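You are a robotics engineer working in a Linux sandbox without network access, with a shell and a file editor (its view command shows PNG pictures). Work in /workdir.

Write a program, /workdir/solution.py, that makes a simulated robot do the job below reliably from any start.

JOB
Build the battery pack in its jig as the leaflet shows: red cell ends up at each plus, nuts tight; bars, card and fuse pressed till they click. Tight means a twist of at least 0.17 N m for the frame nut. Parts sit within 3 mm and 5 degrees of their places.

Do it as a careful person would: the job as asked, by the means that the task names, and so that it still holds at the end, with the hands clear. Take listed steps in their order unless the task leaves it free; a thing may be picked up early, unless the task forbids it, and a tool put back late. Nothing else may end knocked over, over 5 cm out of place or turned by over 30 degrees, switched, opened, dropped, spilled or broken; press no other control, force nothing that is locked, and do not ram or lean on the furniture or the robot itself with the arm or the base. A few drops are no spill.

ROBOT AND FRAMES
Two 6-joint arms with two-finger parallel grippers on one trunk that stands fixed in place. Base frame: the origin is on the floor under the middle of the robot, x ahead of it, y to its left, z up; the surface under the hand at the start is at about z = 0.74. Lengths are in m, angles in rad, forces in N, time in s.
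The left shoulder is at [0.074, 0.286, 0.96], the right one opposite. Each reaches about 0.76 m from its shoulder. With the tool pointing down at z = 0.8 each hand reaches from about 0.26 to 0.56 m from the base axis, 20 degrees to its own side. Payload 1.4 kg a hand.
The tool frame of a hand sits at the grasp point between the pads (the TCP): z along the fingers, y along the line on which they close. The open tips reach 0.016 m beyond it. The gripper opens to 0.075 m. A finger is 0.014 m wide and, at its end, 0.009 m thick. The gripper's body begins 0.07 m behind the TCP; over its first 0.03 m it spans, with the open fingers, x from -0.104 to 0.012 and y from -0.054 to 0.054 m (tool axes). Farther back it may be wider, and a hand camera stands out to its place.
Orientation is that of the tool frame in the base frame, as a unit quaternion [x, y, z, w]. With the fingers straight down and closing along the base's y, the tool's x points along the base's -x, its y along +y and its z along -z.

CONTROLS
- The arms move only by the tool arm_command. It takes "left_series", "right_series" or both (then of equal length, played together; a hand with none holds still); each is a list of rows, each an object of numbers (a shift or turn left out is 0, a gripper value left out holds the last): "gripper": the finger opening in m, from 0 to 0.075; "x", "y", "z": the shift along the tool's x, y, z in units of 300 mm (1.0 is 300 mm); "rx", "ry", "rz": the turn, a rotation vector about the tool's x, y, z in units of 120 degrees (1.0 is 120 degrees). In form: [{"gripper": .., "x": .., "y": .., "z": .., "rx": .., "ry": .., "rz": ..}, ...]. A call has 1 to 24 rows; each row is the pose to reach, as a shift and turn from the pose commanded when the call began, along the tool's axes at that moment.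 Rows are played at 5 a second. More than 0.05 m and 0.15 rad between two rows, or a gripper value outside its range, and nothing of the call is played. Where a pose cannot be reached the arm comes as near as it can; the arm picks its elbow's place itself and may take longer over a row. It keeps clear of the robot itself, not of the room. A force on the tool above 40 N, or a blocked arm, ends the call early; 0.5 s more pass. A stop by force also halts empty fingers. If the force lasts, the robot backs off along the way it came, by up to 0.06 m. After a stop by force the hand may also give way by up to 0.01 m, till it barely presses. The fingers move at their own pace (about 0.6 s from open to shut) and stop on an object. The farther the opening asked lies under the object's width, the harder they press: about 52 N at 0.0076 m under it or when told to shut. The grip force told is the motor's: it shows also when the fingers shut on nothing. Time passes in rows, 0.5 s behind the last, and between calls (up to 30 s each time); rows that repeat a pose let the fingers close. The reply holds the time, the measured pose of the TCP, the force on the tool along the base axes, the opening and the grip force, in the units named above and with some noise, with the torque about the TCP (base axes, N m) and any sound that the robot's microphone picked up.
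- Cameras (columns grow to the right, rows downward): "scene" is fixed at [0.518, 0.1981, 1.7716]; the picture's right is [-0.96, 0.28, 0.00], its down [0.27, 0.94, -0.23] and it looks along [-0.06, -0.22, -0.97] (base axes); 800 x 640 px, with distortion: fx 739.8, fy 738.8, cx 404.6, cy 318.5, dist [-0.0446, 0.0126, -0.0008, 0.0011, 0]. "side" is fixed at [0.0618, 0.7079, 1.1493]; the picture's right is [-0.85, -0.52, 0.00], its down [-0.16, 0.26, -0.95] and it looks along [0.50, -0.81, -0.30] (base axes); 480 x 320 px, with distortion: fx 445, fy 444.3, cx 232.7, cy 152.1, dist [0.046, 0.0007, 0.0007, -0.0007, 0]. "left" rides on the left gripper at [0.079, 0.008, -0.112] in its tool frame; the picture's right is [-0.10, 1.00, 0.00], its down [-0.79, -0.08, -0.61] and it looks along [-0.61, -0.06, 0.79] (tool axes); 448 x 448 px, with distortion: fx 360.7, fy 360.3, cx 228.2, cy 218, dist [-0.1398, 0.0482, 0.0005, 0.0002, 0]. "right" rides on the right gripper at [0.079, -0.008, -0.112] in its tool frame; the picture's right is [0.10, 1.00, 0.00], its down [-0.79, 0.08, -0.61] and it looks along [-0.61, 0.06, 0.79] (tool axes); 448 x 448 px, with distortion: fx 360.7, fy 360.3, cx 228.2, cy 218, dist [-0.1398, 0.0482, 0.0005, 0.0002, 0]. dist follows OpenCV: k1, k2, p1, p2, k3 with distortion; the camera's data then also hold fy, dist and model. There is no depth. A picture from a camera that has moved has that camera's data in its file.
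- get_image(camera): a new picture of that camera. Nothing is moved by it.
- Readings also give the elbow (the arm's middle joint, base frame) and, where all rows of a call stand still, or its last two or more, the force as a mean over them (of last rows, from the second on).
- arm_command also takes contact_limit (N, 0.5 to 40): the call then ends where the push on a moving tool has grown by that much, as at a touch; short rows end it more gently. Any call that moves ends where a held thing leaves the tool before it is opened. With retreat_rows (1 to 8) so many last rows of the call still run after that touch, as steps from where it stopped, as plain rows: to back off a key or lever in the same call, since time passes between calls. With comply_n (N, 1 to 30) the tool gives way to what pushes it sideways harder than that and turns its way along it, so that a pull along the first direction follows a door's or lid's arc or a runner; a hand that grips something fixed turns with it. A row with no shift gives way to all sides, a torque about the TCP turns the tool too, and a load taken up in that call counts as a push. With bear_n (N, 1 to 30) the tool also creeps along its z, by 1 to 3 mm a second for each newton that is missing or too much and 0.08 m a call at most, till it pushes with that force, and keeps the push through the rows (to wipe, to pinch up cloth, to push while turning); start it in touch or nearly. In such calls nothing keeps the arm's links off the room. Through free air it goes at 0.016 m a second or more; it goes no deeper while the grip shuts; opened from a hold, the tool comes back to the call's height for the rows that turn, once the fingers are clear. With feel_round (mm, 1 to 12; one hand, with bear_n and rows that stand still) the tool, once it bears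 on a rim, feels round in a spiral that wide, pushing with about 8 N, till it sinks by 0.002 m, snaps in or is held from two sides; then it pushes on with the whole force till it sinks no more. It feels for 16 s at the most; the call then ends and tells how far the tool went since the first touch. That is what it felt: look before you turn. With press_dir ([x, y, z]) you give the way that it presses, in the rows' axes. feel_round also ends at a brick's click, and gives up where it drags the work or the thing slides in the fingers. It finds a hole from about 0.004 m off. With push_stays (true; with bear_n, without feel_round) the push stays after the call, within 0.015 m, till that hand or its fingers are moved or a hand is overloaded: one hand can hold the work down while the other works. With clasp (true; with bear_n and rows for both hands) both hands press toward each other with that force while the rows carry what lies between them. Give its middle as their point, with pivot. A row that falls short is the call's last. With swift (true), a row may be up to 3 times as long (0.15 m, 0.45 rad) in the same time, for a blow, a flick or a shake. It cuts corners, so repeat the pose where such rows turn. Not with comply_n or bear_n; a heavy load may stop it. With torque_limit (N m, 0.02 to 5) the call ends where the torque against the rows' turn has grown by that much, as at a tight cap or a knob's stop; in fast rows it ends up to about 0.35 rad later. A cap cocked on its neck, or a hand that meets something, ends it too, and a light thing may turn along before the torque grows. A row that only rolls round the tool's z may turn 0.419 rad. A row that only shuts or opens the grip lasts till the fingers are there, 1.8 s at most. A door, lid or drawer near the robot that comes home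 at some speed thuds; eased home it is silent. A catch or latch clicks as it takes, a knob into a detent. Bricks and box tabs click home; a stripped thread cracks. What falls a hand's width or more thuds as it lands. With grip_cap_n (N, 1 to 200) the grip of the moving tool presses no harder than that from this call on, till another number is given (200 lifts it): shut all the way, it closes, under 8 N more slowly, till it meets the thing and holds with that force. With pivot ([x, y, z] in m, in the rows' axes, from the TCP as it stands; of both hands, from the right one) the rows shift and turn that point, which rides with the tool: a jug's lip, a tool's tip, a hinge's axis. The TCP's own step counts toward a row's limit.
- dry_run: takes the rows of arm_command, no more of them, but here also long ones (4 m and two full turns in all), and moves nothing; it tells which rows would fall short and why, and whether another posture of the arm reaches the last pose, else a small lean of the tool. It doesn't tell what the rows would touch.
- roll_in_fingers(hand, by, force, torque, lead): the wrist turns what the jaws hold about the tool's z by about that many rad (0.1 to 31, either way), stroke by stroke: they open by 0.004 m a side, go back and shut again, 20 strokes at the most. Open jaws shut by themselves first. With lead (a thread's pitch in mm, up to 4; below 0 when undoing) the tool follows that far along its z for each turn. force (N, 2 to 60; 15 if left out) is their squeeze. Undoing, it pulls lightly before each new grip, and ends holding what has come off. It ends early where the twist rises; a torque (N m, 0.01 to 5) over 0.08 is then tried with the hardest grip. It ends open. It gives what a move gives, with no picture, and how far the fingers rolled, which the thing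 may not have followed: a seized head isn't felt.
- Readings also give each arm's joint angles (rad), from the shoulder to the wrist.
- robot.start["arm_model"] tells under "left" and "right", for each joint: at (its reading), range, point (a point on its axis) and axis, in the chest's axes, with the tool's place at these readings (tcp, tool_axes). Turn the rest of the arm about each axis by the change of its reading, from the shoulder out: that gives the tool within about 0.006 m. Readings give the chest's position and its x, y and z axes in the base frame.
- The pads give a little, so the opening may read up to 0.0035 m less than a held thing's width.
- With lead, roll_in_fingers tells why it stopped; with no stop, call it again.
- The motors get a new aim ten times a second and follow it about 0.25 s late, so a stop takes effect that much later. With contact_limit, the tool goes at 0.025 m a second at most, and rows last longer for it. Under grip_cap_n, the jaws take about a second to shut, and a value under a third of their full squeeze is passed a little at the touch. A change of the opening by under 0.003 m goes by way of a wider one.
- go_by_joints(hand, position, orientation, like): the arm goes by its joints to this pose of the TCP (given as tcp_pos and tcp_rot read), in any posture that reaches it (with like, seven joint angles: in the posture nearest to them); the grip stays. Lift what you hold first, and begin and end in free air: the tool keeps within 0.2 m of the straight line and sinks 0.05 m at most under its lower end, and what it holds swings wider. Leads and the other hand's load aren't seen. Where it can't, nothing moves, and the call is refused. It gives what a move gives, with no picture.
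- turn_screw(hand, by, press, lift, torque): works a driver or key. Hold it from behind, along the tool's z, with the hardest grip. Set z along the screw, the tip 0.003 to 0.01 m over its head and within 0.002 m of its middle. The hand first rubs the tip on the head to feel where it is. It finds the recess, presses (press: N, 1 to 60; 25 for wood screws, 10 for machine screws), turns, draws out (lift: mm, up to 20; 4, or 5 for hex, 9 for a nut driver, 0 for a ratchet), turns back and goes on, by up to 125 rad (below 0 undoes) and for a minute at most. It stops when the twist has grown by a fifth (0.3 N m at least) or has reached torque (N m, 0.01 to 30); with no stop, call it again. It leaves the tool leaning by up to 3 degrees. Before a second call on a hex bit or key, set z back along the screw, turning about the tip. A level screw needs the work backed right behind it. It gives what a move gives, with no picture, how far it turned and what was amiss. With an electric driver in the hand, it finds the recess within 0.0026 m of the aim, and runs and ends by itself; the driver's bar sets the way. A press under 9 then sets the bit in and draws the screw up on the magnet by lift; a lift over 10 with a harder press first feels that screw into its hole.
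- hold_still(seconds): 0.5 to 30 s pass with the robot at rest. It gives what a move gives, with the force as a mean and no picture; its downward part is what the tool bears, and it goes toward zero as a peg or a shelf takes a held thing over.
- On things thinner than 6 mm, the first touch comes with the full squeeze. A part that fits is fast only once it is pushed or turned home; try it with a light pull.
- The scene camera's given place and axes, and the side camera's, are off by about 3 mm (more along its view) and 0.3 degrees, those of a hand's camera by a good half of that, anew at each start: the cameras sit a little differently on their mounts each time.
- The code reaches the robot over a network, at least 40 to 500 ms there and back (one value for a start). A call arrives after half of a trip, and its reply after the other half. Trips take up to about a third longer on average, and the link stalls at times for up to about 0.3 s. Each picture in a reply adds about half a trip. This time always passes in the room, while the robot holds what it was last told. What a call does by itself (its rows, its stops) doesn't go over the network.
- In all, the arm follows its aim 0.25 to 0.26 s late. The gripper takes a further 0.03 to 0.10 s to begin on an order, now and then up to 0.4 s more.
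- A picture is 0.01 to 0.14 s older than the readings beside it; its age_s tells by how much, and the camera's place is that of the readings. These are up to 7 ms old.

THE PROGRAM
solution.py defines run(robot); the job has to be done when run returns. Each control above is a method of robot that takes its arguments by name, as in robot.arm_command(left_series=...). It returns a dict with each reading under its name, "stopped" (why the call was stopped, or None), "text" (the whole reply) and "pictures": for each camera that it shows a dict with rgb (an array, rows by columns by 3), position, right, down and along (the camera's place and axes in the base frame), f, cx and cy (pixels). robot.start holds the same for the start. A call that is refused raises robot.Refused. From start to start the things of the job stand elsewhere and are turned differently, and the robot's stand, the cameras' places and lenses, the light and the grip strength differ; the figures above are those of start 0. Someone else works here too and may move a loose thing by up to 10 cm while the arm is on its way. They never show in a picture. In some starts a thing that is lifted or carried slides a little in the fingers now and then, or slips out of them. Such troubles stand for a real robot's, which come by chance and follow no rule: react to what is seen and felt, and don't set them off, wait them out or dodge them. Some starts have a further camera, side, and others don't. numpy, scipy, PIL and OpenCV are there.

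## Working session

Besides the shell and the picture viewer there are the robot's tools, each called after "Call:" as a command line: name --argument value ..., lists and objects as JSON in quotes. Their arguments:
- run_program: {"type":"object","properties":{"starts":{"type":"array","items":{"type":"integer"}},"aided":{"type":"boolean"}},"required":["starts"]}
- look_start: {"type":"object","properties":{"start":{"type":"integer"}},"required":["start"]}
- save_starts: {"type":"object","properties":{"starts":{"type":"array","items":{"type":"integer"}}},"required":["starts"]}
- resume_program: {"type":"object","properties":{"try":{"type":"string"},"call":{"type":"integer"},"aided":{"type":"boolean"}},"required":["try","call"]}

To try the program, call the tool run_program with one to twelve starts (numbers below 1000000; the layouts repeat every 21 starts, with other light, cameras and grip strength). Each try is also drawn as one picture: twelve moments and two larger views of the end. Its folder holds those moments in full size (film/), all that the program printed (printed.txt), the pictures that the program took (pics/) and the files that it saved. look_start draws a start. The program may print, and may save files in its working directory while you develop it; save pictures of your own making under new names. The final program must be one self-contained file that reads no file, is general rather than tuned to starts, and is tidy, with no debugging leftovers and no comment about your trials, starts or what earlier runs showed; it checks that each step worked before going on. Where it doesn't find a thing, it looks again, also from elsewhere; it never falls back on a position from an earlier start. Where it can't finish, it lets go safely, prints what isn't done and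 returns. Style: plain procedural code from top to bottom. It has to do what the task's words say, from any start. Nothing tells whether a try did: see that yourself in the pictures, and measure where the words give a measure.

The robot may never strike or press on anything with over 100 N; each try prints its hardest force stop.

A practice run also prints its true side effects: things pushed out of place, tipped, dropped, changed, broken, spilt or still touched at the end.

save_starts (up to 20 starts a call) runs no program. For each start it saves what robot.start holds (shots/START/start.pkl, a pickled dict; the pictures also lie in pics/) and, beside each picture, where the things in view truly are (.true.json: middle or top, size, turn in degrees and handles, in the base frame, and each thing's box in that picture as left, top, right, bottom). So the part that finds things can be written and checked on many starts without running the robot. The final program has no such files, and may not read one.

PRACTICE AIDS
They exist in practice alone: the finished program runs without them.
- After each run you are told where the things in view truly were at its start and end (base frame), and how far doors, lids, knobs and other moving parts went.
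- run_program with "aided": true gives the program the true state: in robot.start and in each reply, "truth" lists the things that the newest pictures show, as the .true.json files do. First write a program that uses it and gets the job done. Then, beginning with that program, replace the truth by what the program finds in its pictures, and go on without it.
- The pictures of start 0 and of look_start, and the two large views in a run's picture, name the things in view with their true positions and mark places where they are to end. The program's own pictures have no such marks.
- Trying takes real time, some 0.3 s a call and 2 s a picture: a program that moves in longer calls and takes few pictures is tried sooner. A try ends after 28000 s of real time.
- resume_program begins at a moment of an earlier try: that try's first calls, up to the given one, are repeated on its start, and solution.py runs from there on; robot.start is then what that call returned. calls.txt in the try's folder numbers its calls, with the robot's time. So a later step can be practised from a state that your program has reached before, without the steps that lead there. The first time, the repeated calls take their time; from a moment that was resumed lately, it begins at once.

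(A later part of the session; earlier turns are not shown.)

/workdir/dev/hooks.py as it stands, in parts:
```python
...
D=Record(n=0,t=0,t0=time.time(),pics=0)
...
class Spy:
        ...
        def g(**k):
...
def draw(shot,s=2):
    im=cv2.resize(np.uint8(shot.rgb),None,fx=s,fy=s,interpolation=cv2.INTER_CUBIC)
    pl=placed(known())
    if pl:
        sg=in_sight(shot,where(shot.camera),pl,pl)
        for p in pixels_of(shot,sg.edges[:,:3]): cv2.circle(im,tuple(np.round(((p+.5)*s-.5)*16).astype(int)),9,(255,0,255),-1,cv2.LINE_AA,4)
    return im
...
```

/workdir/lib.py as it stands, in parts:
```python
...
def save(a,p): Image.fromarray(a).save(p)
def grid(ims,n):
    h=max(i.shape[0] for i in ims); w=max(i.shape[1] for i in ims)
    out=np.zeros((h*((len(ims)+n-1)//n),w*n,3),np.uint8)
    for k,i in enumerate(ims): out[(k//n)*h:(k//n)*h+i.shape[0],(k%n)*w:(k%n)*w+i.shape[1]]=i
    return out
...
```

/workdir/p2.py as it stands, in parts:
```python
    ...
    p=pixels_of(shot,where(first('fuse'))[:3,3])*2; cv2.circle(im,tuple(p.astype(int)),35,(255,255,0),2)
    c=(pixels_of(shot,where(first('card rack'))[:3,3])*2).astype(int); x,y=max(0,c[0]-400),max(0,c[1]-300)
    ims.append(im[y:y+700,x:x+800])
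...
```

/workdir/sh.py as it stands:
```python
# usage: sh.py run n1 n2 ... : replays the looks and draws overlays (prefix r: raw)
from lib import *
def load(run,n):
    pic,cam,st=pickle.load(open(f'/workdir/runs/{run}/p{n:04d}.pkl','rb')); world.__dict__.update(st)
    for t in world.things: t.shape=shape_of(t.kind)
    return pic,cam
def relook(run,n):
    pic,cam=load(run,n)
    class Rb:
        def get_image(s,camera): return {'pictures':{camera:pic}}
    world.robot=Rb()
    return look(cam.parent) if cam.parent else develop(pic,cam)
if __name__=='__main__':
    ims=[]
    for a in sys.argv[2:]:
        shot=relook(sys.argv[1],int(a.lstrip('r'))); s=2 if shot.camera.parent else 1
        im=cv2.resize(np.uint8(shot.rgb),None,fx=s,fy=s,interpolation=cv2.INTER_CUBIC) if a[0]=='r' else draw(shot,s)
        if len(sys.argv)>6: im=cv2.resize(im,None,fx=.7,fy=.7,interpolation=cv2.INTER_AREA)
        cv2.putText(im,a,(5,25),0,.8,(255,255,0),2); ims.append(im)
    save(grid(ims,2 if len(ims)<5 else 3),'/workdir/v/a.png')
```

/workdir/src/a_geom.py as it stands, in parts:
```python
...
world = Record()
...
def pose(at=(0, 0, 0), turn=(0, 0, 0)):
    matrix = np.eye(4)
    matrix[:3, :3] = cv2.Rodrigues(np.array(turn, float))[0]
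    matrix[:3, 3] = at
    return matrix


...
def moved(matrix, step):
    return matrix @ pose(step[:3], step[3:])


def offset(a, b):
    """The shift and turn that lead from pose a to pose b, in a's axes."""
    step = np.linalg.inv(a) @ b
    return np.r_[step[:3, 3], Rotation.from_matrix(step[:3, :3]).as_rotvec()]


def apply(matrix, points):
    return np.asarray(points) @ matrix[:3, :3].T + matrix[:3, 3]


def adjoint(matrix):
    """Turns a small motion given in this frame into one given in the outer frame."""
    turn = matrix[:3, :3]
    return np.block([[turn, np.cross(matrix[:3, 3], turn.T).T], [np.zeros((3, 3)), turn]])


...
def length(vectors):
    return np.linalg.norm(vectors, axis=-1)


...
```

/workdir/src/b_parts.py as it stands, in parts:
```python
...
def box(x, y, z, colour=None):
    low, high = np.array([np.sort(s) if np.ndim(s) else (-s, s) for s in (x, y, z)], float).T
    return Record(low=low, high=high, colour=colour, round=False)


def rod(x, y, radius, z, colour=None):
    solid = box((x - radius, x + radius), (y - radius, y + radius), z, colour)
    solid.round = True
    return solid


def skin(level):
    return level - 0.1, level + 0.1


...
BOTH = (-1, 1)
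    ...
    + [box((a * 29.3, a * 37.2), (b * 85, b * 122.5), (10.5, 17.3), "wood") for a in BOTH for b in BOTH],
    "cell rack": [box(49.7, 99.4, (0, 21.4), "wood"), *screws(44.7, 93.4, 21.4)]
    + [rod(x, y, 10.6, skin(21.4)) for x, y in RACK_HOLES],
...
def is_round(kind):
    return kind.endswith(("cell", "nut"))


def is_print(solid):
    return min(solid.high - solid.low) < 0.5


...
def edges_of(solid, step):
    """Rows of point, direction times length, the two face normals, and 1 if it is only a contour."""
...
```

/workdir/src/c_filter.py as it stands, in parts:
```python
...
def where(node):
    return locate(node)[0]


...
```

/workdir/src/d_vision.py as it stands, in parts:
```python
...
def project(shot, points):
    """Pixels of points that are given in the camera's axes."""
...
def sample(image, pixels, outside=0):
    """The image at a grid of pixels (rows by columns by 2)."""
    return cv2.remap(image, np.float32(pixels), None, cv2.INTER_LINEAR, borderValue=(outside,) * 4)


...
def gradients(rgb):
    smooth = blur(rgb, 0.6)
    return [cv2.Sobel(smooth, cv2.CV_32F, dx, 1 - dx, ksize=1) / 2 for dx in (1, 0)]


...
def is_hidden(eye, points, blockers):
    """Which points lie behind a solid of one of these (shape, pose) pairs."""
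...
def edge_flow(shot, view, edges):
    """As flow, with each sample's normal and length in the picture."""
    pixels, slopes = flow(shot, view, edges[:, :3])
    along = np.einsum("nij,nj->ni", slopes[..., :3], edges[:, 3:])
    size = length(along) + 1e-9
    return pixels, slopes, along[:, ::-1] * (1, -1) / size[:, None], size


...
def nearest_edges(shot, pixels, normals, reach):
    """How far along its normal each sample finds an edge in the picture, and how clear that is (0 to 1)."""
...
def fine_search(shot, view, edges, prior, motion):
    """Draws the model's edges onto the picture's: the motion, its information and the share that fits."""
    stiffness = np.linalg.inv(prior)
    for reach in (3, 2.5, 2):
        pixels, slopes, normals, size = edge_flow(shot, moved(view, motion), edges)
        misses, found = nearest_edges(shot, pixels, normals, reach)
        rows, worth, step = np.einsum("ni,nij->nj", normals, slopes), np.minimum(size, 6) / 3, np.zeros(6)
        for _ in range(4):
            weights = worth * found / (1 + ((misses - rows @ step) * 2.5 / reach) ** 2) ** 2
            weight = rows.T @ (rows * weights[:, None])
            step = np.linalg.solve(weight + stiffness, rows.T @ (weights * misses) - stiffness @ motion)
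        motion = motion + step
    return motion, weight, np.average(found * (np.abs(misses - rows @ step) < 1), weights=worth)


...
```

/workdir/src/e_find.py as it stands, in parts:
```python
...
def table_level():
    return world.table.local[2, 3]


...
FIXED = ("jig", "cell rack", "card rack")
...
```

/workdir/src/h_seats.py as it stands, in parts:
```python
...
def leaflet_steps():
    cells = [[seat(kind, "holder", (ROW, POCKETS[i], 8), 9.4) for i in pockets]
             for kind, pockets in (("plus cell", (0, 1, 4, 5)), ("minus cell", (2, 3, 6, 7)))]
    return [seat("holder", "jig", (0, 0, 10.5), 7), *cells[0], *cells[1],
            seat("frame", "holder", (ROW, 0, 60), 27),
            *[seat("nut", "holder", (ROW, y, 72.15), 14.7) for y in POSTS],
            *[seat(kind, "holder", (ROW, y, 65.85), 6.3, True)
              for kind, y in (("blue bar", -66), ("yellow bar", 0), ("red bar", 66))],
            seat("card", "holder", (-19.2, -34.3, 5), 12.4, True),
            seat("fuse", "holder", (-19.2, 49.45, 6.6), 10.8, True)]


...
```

View /workdir/v/a.png

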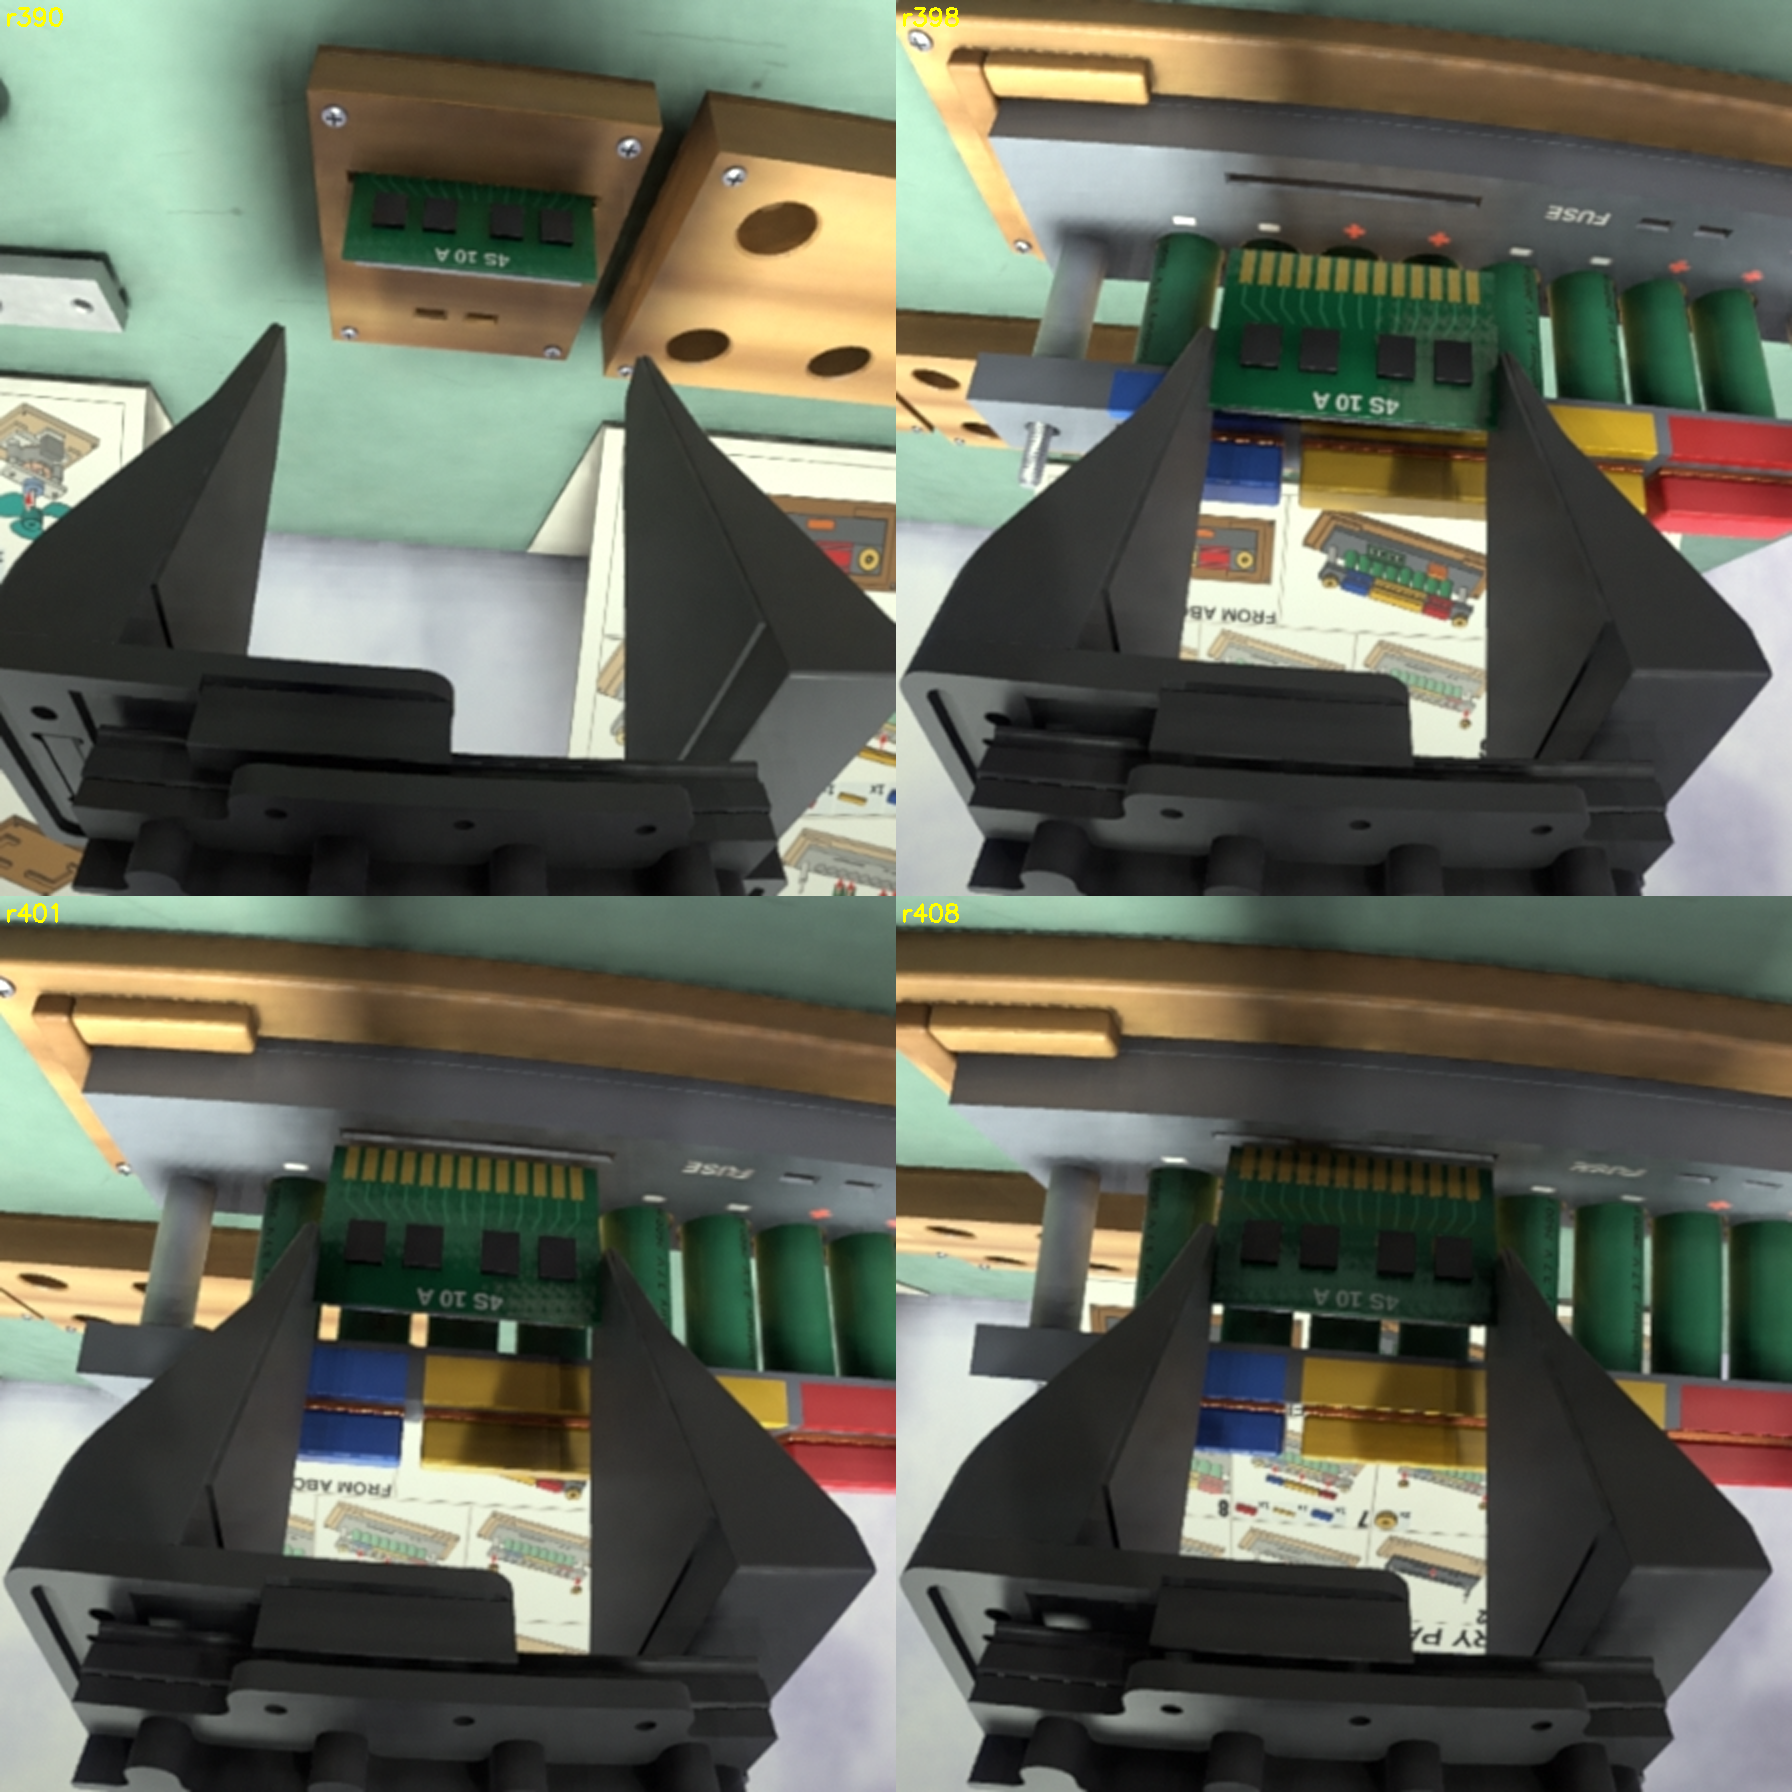

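```bash
cd /workdir; export OMP_NUM_THREADS=1; cat > crop.py <<'E'
# usage: crop.py run:n:x0:y0:size[:o] ...
from sh import *
ims=[]
for a in sys.argv[1:]:
    p=a.split(':'); run,n,x0,y0,sz=p[0],*map(int,p[1:5]); s=max(2,round(640/sz))
    if len(p)>5: shot=relook(run,n); im=draw(shot,s)
    else: pic,cam=load(run,n); im=cv2.resize(np.uint8(pic['rgb']),None,fx=s,fy=s,interpolation=cv2.INTER_CUBIC)
    im=im[y0*s:(y0+sz)*s,x0*s:(x0+sz)*s].copy(); cv2.putText(im,str(n),(5,25),0,.8,(255,255,0),2); ims.append(im)
save(grid(ims,min(3,len(ims))),'/workdir/v/a.png')
E
R=014_start9; python crop.py $R:297:140:100:160 $R:349:140:100:160 $R:289:140:60:160 $R:277:140:100:160 $R:423:140:100:160 $R:450:140:100:160
```

```text
(no output)
```

View /workdir/v/a.png

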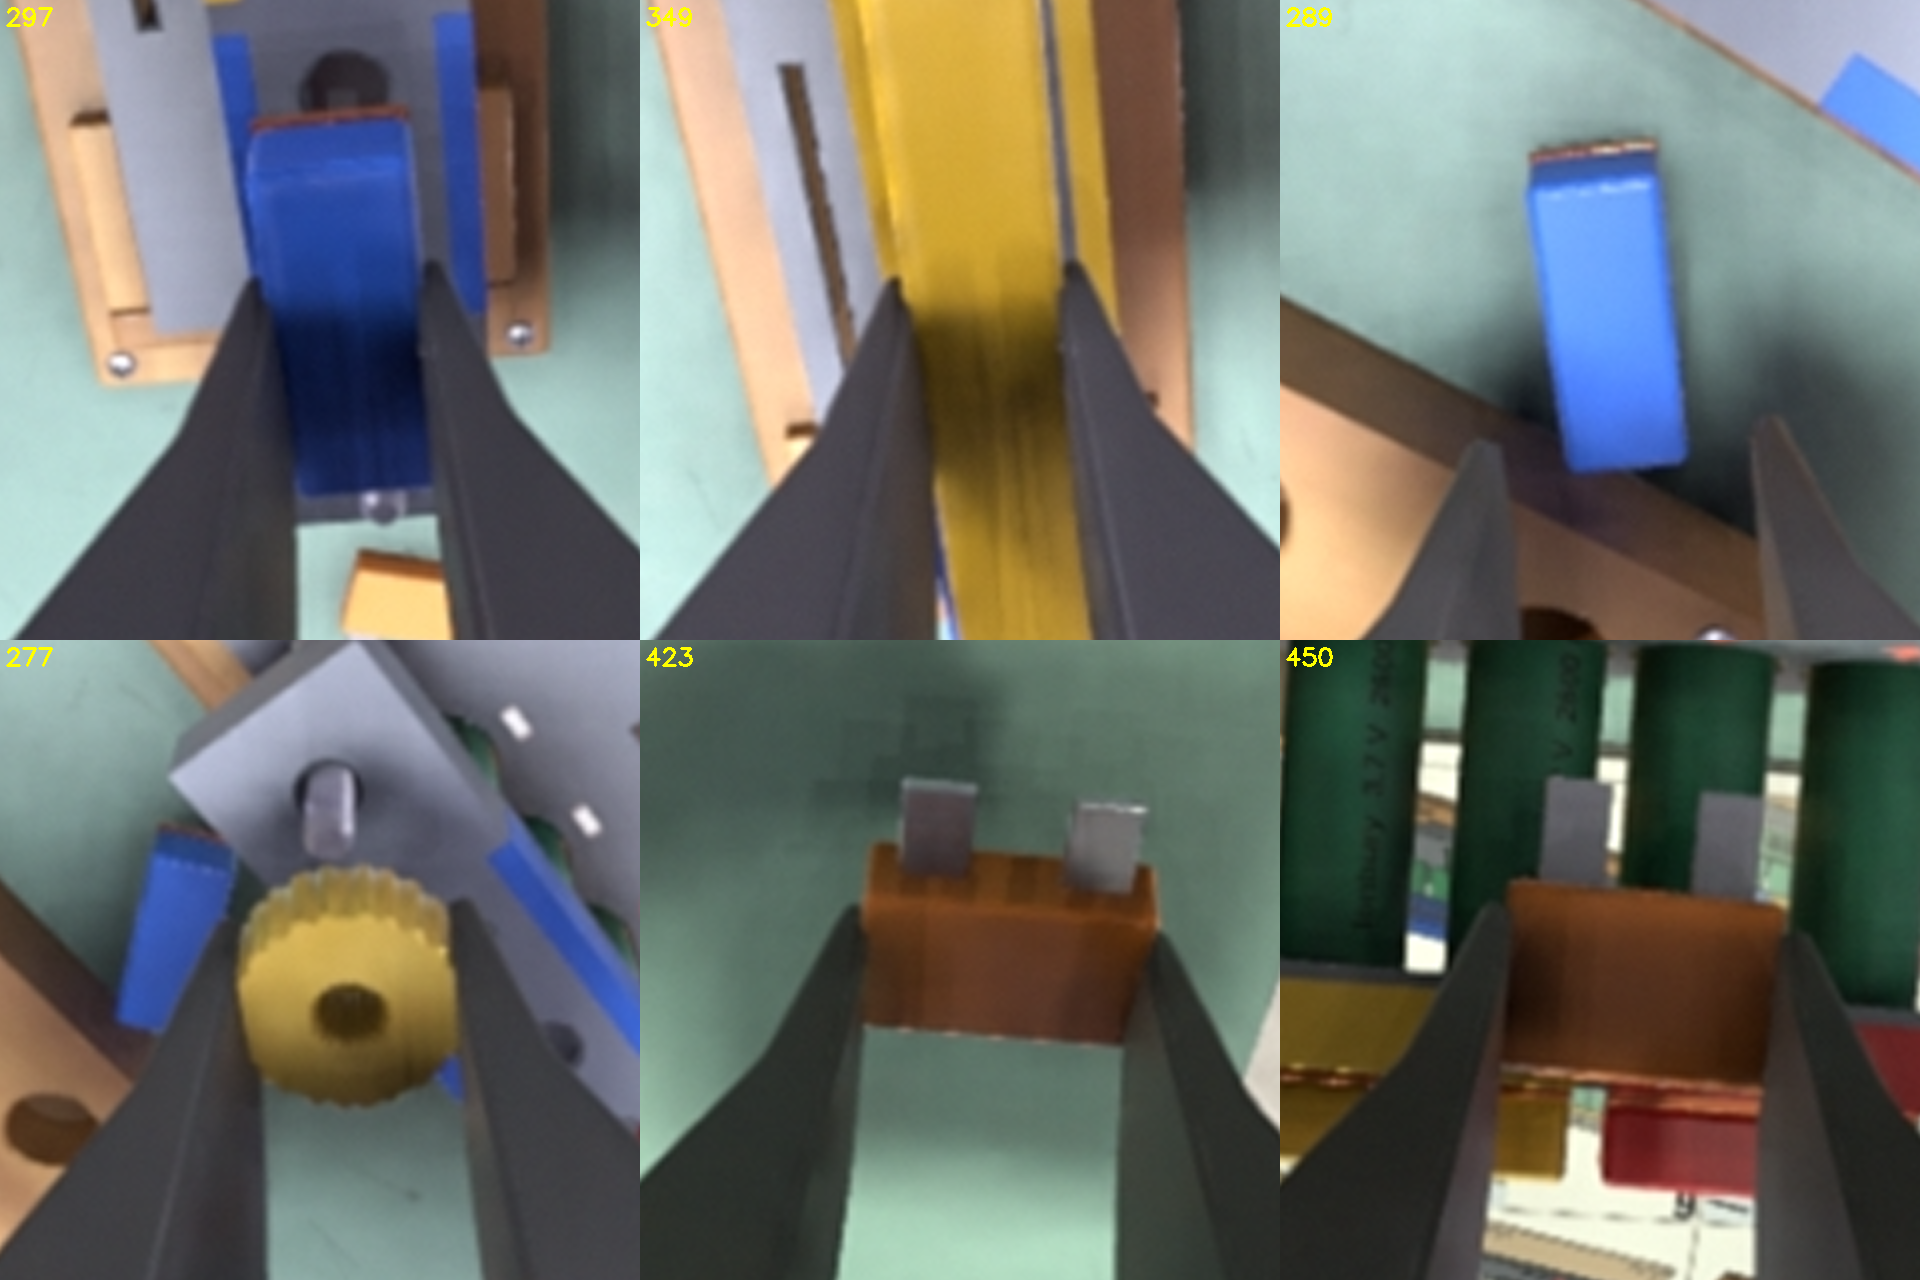

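```bash
cd /workdir; export OMP_NUM_THREADS=1; cat > bb0.py <<'E'
# collects pictures with the poses after each look
from sh import *
out=[]
for run in sys.argv[2:]:
    ns=sorted(int(os.path.basename(p)[1:5]) for p in glob.glob(f'/workdir/runs/{run}/p0*.pkl'))
    epoch={}
    for n in ns:
        pic,cam=load(run,n)
        if not cam.parent: continue
        shot=relook(run,n); C=where(shot.camera); ts=[]
        for i,t in enumerate(world.things):
            if not t.found: continue
            par=t.parent.kind if t.parent is not world.table else 'table'
            e=epoch.get(i,(par,0,where(t)))
            if e[0]!=par or (par!='arm' and length(offset(e[2],where(t))[:3])>12): e=(par,e[1]+1,where(t))
            epoch[i]=e
            ts.append(dict(i=i,kind=t.kind,par=par,ep=e[1],W=where(t),seen=t.seen,res=(t.result.support,t.result.colour) if t.result else None))
        out.append(dict(run=run,n=n,C=C,things=ts,rgb=np.uint8(shot.rgb),mask=shot.mask,dist=shot.dist,focus=shot.focus,centre=shot.centre,z=table_level(),bal=shot.camera.balance,
                        hand=where(cam.parent),gap=cam.parent.gap))
    print(run,len(out))
pickle.dump(out,open(sys.argv[1],'wb'))
E
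(python bb0.py v/bbA.pkl 014_start9 &  python bb0.py v/bbB.pkl 014_start2 014_start10 011_start2; wait); grep -h "gap" runs/014_start{2,9,10}/printed.txt | grep "n3 d\[-\?0.0 -\?0.0 -\?0.0\]" | awk '{for(i=1;i<=NF;i++) if ($i ~ /^gap/) printf "%s ", $i}'
```

```text
014_start2 43
014_start10 85
011_start2 111
014_start9 118
gap55.2 gap61.4 gap16.7 gap23.7 gap16.5 gap23.6 gap16.7 gap23.5 gap16.5 gap23.5 gap16.5 gap23.8 gap55.0 gap61.4 gap16.5 gap23.7 gap16.4 gap23.7 gap16.5 gap23.8 gap16.7 gap23.1 gap16.5 gap23.8 gap16.7 gap23.5 gap16.8 gap23.7 gap17.0 gap23.7 gap29.0 gap36.0 gap21.1 gap28.9 gap21.3 gap29.4 gap14.6 gap21.5 gap14.4 gap21.7 gap14.6 gap21.9 gap14.3 gap21.5 gap58.4 gap65.5 gap27.5 gap34.8 gap27.5 gap34.4 gap55.8 gap61.6 gap16.7 gap23.7 gap16.7 gap23.8 gap16.7 gap23.7 gap16.4 gap23.7 gap16.7 gap23.8 
```

```bash
cd /workdir; export OMP_NUM_THREADS=1; cat > bb1.py <<'E'
from lib import *
import scipy.sparse as sp
S=1.017
D0=dict(jx=44.3,jy=143.3,jz=10.5,jsx=38.5,jsy=137.7,jrx=37.2,jry0=122.5,jry1=130.4,jrz=17.3,jrx0=29.3,jry2=85,sr=2.6,
 rx=49.7,ry=99.4,rz=21.4,rsx=44.7,rsy=93.4,rhx=27.3,rhp=50,rhr=10.6,
 kx=49.6,ky=39.7,kz=16.5,ksx=44.6,ksy=33.7,kf0=27.3,kf1=31.1,kfy0=3,kfy1=12.6,kc0=-26.9,kc1=-23.1,kcy=31.4,
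 hx=27.8,hy=120.5,hz=17.4,hc0=-20.7,hc1=-17.7,hcy0=-64.9,hcy1=-3.7,hf0=-20.6,hf1=-17.8,hfy=49.45,hfd=7.95,hfw=4.3,row=12.4,hpr=9.4,py=106.5,pr=6.3,pz=60,tr=2.9,tz=86.8,
 fx=15.1,fy=120.2,fz=12.15,fhr=4.8,fpr=3.6,fpy=106.5,fs=10.7,fy0=42,fy1=46,fy2=86,
 cr=8.9,cz=63.8,ctr=7.8,cbr=3.2,cb0=57,cb1=62,cmr=7.5,
 nr=11.4,nz=15.1,nh=3.8,bx=7.85,bs=19.5,bl=42,bz0=6.3,bz1=15.5,bzc=5.0,
 dx=0.8,dy=29.6,dz=38,dsx=3.3,dsy=27,ds0=16,ds1=36.5,dcx=2.6,dc0=3.7,dc1=11.8,dc2=16.1,dc3=24.2,dcz0=18.5,dcz1=28.5,dgy=27,dg0=1,dg1=9,
 ux=3.9,uy=14.15,uz0=10.8,uz1=30.2,ub0=4.6,ub1=11.3,ubx=.45)
D0={k:v*S for k,v in D0.items()}; D0['hp']=22.4
def solids(D):
    d=Record(**D); P=[d.hp*(3.5-i) for i in range(8)]; PO=(d.py,-d.py)
    scr=lambda x,y,l:[rod(a*x,b*y,d.sr,skin(l)) for a in BOTH for b in BOTH]
    bar=lambda h,c:[box(d.bx,h,(d.bz0,d.bz1),c),box(d.bx,h,(d.bzc,d.bz0))]
    cell=lambda *t:[rod(0,0,d.cr,(0,d.cz),'green'),*t]
    st=(((d.fy1,d.fy2),'red'),(d.fy0,'yellow'),((-d.fy2,-d.fy1),'blue'))
    return {
    "jig": [box(d.jx,d.jy,(0,d.jz),"wood"),*scr(d.jsx,d.jsy,d.jz)]+[box(d.jrx,(b*d.jry0,b*d.jry1),(d.jz,d.jrz),"wood") for b in BOTH]
    +[box((a*d.jrx0,a*d.jrx),(b*d.jry2,b*d.jry0),(d.jz,d.jrz),"wood") for a in BOTH for b in BOTH],
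    "cell rack":[box(d.rx,d.ry,(0,d.rz),"wood"),*scr(d.rsx,d.rsy,d.rz)]+[rod(a*d.rhx,y*d.rhp,d.rhr,skin(d.rz)) for a in BOTH for y in(-1.5,-.5,.5,1.5)],
    "card rack":[box(d.kx,d.ky,(0,d.kz),"wood"),*scr(d.ksx,d.ksy,d.kz)]+[box((d.kf0,d.kf1),(b*d.kfy0,b*d.kfy1),skin(d.kz)) for b in BOTH]+[box((d.kc0,d.kc1),d.kcy,skin(d.kz))],
    "holder":[box(d.hx,d.hy,(0,d.hz),"grey"),box((d.hc0,d.hc1),(d.hcy0,d.hcy1),skin(d.hz))]+[box((d.hf0,d.hf1),(y-d.hfw,y+d.hfw),skin(d.hz)) for y in(d.hfy-d.hfd,d.hfy+d.hfd)]
    +[rod(d.row,y,d.hpr,skin(d.hz)) for y in P]+[rod(d.row,y,d.pr,(d.hz,d.pz),"grey") for y in PO]+[rod(d.row,y,d.tr,(d.pz,d.tz)) for y in PO],
    "frame":[box(d.fx,d.fy,(0,d.fz),"grey")]+[rod(0,y,d.fhr,skin(d.fz)) for y in P]+[rod(0,y*d.fpy,d.fpr,skin(d.fz)) for y in BOTH]
    +[box((a*d.fs,a*(d.fx+.1)),y,skin(d.fz),c) for a in BOTH for y,c in st]+[box(skin(a*d.fx),y,(0,d.fz),c) for a in BOTH for y,c in st],
    "plus cell":cell(rod(0,0,d.ctr,skin(d.cz),"red"),rod(0,0,d.cbr,skin(d.cz+.1)),rod(0,0,d.cr+.05,(d.cb0,d.cb1),"red")),
    "minus cell":cell(rod(0,0,d.cmr,skin(d.cz),"silver"),rod(0,0,d.cr+.05,(d.cz-d.cb1,d.cz-d.cb0),"red")),
    "nut":[rod(0,0,d.nr,(0,d.nz),"brass"),rod(0,0,d.nh,skin(d.nz))],
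    "blue bar":bar(d.bs,"blue"),"yellow bar":bar(d.bl,"yellow"),"red bar":bar(d.bs,"red"),
    "card":[box(d.dx,d.dy,(0,d.dz),"board"),box((d.dx,d.dsx),d.dsy,(d.ds0,d.ds1),"silver"),box(skin(-d.dx),d.dgy,(d.dg0,d.dg1))]
    +[box((-d.dcx,-d.dx),(b*lo,b*hi),(d.dcz0,d.dcz1)) for b in BOTH for lo,hi in((d.dc0,d.dc1),(d.dc2,d.dc3))],
    "fuse":[box(d.ux,d.uy,(d.uz0,d.uz1),"orange")]+[box(d.ubx,(b*d.ub0,b*d.ub1),(0,d.uz0),"silver") for b in BOTH]}
def edges(so,kind): return np.vstack([edges_of(s,3.5 if kind in FIXED+('holder','frame') else 1.5) for s in so])
def shapes(D,free):
    so=solids(D); out={}
    sig=lambda L:np.concatenate([np.r_[s.low,s.high] for s in L])
    for k,L in so.items():
        E=edges(L,k); c=np.vstack([np.r_[[s.low],[s.high]] for s in L])
        out[k]=Record(edges=E,solids=[s for s in L if not is_print(s)],middle=(c.min(0)+c.max(0))/2,radius=length(c.max(0)-c.min(0))/2,dE={})
    for j,p in enumerate(free):
        s2=solids(D|{p:D[p]+1e-5})
        for k in so:
            if (sig(s2[k])!=sig(so[k])).any():
                E=edges(s2[k],k)
                if E.shape==out[k].edges.shape: out[k].dE[j]=(E-out[k].edges)[:,:3]/1e-5
    return out
def prepare(V):
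    """nodes: key -> pose; each thing in a picture has a chain of keys"""
    N={}; prior={}
    for v in V:
        dz=740-v['z']; lift=pose((0,0,dz)); r=v['run']
        ck=('cam',r,v['n']); N[ck]=lift@v['C']; prior[ck]=[6,6,6,.03,.03,.03]; v['ck']=ck
        W={t['kind']:lift@t['W'] for t in v['things']}; v['items']=[]
        for t in v['things']:
            w=lift@t['W']; key=(t['kind'],r,t['i'],t['ep'])
            if t['par']=='arm':
                key=(t['kind'],r,'held',v['n']); chain_=[key]; pr=[3,3,3,.03,.03,.03]
                if is_round(t['kind']): pr[5]=1e-3
                N[key]=w
            elif t['kind']=='holder' and t['par']=='jig' or t['par']=='holder':
                hk=('holder',r,'base'); hd=('holder',r,'dev',v['n'])
                if hk not in N: N[hk]=pose(W['holder'][:3,3],(0,0,np.arctan2(W['holder'][1,0],W['holder'][0,0]))); prior[hk]=[5,5,5,1e-3,1e-3,.03]
                o=offset(N[hk],W['holder']); N[hd]=pose((o[0],o[1],0),(0,0,o[5])); prior[hd]=[1,1,.05,.001,.001,.01]
                chain_=[hk,hd]; pr=None
                if t['par']=='holder':
                    chain_.append(key); pr=[3,3,3,.01,.01,1e-3 if is_round(t['kind']) else .03]
                    if key not in N: N[key]=pose(apply(np.linalg.inv(W['holder']),w[:3,3])*S,(0,0,np.arctan2(*(np.linalg.inv(W['holder'])@w)[1::-1,0])))
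            else:
                chain_=[key]; pr=[4,4,.02,1e-4,1e-4,1e-3 if is_round(t['kind']) else .05]
                if t['par']!='table': pr=[3,3,3,.03,.05,1e-3 if is_round(t['kind']) else .05]
                elif t['kind']=='fuse': pr=[3,3,3,.05,.05,.05]
                if key not in N:
                    if t['par']=='table' and t['kind']!='fuse': w=pose((*w[:2,3],740),(0,0,np.arctan2(w[1,0],w[0,0])))
                    N[key]=w
            if pr: prior[chain_[-1]]=pr
            use=bool(t['seen']) and not(t['kind'] in('card','fuse') and t['par']=='holder')
            v['items'].append((t['kind'],chain_,use))
    return N,prior
def shot_of(v):
    rgb=np.float32(v['rgb']); return Record(rgb=rgb,gradients=gradients(rgb),mask=v['mask'],dist=v['dist'],focus=v['focus'],centre=v['centre'])
def visible(shot,C,sh,W,blockers):
    eye=C[:3,3]; toward=apply(np.linalg.inv(W),eye)-sh.edges[:,:3]
    a,b=((toward*sh.edges[:,k:k+3]).sum(1)>0 for k in(6,9)); idx=np.flatnonzero(np.where(sh.edges[:,12]>0,a!=b,a|b))
    pts=apply(W,sh.edges[idx,:3]); loc=apply(np.linalg.inv(C),pts); px=project(shot,loc)
    ok=(length(loc[:,:2])<1.1*loc[:,2])&((px>6)&(px<440)).all(1)&(loc[:,2]<420)
    if not ok.any(): return idx[ok]
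    ok&=sample(shot.mask,px[None],1)[0]==0
    ok[ok]=~is_hidden(eye,pts[ok],blockers); return idx[ok]
def chainpose(N,ch):
    M=np.eye(4); L=[]
    for k in ch: M=M@N[k]; L.append(M)
    return L
def step(V,N,N0,prior,D,free,reach,dprior=1.0):
    sh=shapes(D,free); keys=list(N); col={k:len(free)+6*i for i,k in enumerate(keys)}; n=len(free)+6*len(keys)
    H=np.zeros((n,n)); g=np.zeros(n); stat={}
    for v in V:
        shot=shot_of(v); C=N[v['ck']]; Ws=[chainpose(N,ch) for _,ch,_ in v['items']]
        bl=[(sh[k],L[-1]) for (k,_,_),L in zip(v['items'],Ws)]
        for (kind,ch,use),L in zip(v['items'],Ws):
            if not use: continue
            W=L[-1]; idx=visible(shot,C,sh[kind],W,bl)
            if len(idx)<10: continue
            px,sl,nm,size=edge_flow(shot,np.linalg.inv(C)@W,sh[kind].edges[idx,:6]); miss,found=nearest_edges(shot,px,nm,reach)
            rows=np.einsum('ni,nij->nj',nm,sl); w=np.minimum(size,6)/3*found/(1+(miss*2.5/reach)**2)**2
            Ai=np.linalg.inv(adjoint(W)); J=[-rows@Ai@adjoint(C)]; c=list(range(col[v['ck']],col[v['ck']]+6))
            for k,M in zip(ch,L): J.append(rows@Ai@adjoint(M)); c+=range(col[k],col[k]+6)
            for j,dE in sh[kind].dE.items(): J.append((rows[:,:3]*dE[idx]).sum(1)[:,None]); c.append(j)
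            J=np.hstack(J); H[np.ix_(c,c)]+=J.T@(J*w[:,None]); g[c]+=J.T@(w*miss)
            s=stat.setdefault(kind,[0,0]); s[0]+=(found*(abs(miss)<1)).sum(); s[1]+=len(miss)
    for k in keys:
        i=slice(col[k],col[k]+6); p=1/np.array(prior[k],float)**2; H[i,i]+=np.diag(p); g[i]-=p*offset(N0[k],N[k])
    for j,p in enumerate(free): H[j,j]+=1/dprior**2; g[j]-=(D[p]-D0[p])/dprior**2*.3
    x=np.linalg.solve(H,g)
    for j,p in enumerate(free): D[p]+=x[j]*1.3
    for k in keys: N[k]=moved(N[k],x[col[k]:col[k]+6])
    print(reach,' '.join(f'{k}:{a/b:.2f}' for k,(a,b) in stat.items()),flush=True)
if __name__=='__main__':
    V=pickle.load(open('v/bbA.pkl','rb'))+pickle.load(open('v/bbB.pkl','rb'))
    N,prior=prepare(V); N0=dict(N); D=dict(D0)
    free=[k for k in D if k not in('hp','dx','ubx')]
    for reach in(7,6,5): step(V,N,N0,prior,D,[],reach)
    for reach in(5,5,4,4,3,3,3,2.5,2.5,2.5,2,2,2): step(V,N,N0,prior,D,free,reach)
    print({k:round(float(v),2) for k,v in D.items()})
    pickle.dump((V,N,N0,prior,D),open('v/bb1.pkl','wb'))
E
time python bb1.py
```

```text
7 jig:0.39 cell rack:0.46 holder:0.40 frame:0.72 plus cell:0.39 minus cell:0.45 blue bar:0.61 red bar:0.58 nut:0.62 card rack:0.57 yellow bar:0.68 card:0.45 fuse:0.67
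6 jig:0.67 cell rack:0.70 holder:0.65 frame:0.84 plus cell:0.53 minus cell:0.64 blue bar:0.69 red bar:0.64 nut:0.72 card rack:0.72 yellow bar:0.80 card:0.64 fuse:0.83
5 jig:0.73 cell rack:0.75 holder:0.72 frame:0.87 plus cell:0.60 minus cell:0.70 blue bar:0.71 red bar:0.66 nut:0.74 card rack:0.74 yellow bar:0.82 card:0.66 fuse:0.84
5 jig:0.75 cell rack:0.76 holder:0.74 frame:0.87 plus cell:0.62 minus cell:0.71 blue bar:0.71 red bar:0.68 nut:0.74 card rack:0.74 yellow bar:0.82 card:0.66 fuse:0.84
5 jig:0.76 cell rack:0.80 holder:0.78 frame:0.89 plus cell:0.64 minus cell:0.73 blue bar:0.80 red bar:0.73 nut:0.77 card rack:0.74 yellow bar:0.85 card:0.72 fuse:0.85
4 jig:0.78 cell rack:0.82 holder:0.79 frame:0.90 plus cell:0.66 minus cell:0.74 blue bar:0.72 red bar:0.73 nut:0.78 card rack:0.77 yellow bar:0.84 card:0.74 fuse:0.86
4 jig:0.78 cell rack:0.83 holder:0.79 frame:0.90 plus cell:0.67 minus cell:0.74 blue bar:0.80 red bar:0.75 nut:0.78 card rack:0.78 yellow bar:0.86 card:0.73 fuse:0.85
3 jig:0.80 cell rack:0.84 holder:0.80 frame:0.90 plus cell:0.69 minus cell:0.75 blue bar:0.80 red bar:0.78 nut:0.79 card rack:0.79 yellow bar:0.86 card:0.74 fuse:0.86
3 jig:0.80 cell rack:0.83 holder:0.80 frame:0.90 plus cell:0.70 minus cell:0.76 blue bar:0.72 red bar:0.75 nut:0.78 card rack:0.79 yellow bar:0.85 card:0.74 fuse:0.86
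3 jig:0.79 cell rack:0.83 holder:0.80 frame:0.90 plus cell:0.71 minus cell:0.76 blue bar:0.80 red bar:0.77 nut:0.78 card rack:0.80 yellow bar:0.87 card:0.73 fuse:0.85
2.5 jig:0.80 cell rack:0.84 holder:0.80 frame:0.89 plus cell:0.72 minus cell:0.77 blue bar:0.73 red bar:0.76 nut:0.77 card rack:0.80 yellow bar:0.85 card:0.73 fuse:0.85
2.5 jig:0.79 cell rack:0.84 holder:0.80 frame:0.89 plus cell:0.72 minus cell:0.77 blue bar:0.80 red bar:0.78 nut:0.77 card rack:0.80 yellow bar:0.86 card:0.72 fuse:0.85
2.5 jig:0.79 cell rack:0.84 holder:0.80 frame:0.89 plus cell:0.72 minus cell:0.77 blue bar:0.73 red bar:0.77 nut:0.76 card rack:0.80 yellow bar:0.85 card:0.72 fuse:0.85
2 jig:0.79 cell rack:0.84 holder:0.80 frame:0.89 plus cell:0.73 minus cell:0.77 blue bar:0.74 red bar:0.77 nut:0.76 card rack:0.80 yellow bar:0.85 card:0.71 fuse:0.85
2 jig:0.79 cell rack:0.84 holder:0.79 frame:0.89 plus cell:0.73 minus cell:0.77 blue bar:0.81 red bar:0.78 nut:0.75 card rack:0.80 yellow bar:0.86 card:0.71 fuse:0.85
2 jig:0.79 cell rack:0.84 holder:0.79 frame:0.89 plus cell:0.73 minus cell:0.77 blue bar:0.73 red bar:0.76 nut:0.74 card rack:0.81 yellow bar:0.84 card:0.70 fuse:0.85
{'jx': 44.72, 'jy': 144.64, 'jz': 10.99, 'jsx': 39.67, 'jsy': 139.51, 'jrx': 37.79, 'jry0': 123.79, 'jry1': 131.51, 'jrz': 18.05, 'jrx0': 29.43, 'jry2': 85.53, 'sr': 1.57, 'rx': 50.12, 'ry': 100.28, 'rz': 21.66, 'rsx': 44.31, 'rsy': 94.07, 'rhx': 27.92, 'rhp': 50.08, 'rhr': 10.27, 'kx': 50.12, 'ky': 40.11, 'kz': 16.73, 'ksx': 44.17, 'ksy': 34.11, 'kf0': 27.57, 'kf1': 31.22, 'kfy0': 3.37, 'kfy1': 12.85, 'kc0': -26.92, 'kc1': -26.92, 'kcy': 31.93, 'hx': 28.12, 'hy': 122.08, 'hz': 17.68, 'hc0': -21.09, 'hc1': -17.34, 'hcy0': -65.6, 'hcy1': -4.31, 'hf0': -20.84, 'hf1': -17.59, 'hfy': 50.12, 'hfd': 7.99, 'hfw': 4.02, 'row':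 12.9, 'hpr': 9.52, 'py': 108.01, 'pr': 6.46, 'pz': 61.11, 'tr': 2.85, 'tz': 88.27, 'fx': 15.2, 'fy': 122.0, 'fz': 12.37, 'fhr': 4.81, 'fpr': 3.81, 'fpy': 108.24, 'fs': 10.88, 'fy0': 43.0, 'fy1': 46.95, 'fy2': 87.93, 'cr': 8.98, 'cz': 64.81, 'ctr': 8.01, 'cbr': 3.49, 'cb0': 58.13, 'cb1': 63.16, 'cmr': 7.59, 'nr': 11.7, 'nz': 15.2, 'nh': 3.7, 'bx': 7.91, 'bs': 19.95, 'bl': 42.48, 'bz0': 6.8, 'bz1': 16.23, 'bzc': 5.82, 'dx': 0.81, 'dy': 30.07, 'dz': 38.9, 'dsx': 2.09, 'dsy': 26.92, 'ds0': 16.27, 'ds1': 38.36, 'dcx': 3.36, 'dc0': 4.13, 'dc1': 12.08, 'dc2': 16.24, 'dc3': 24.18, 'dcz0': 19.91, 'dcz1': 29.27, 'dgy': 26.44, 'dg0': 0.06, 'dg1': 9.66, 'ux': 3.82, 'uy': 14.53, 'uz0': 11.03, 'uz1': 30.65, 'ub0': 4.71, 'ub1': 11.54, 'ubx': 0.46, 'hp': 22.4}
real	2m7.060s
user	2m1.207s
sys	0m4.564s
```

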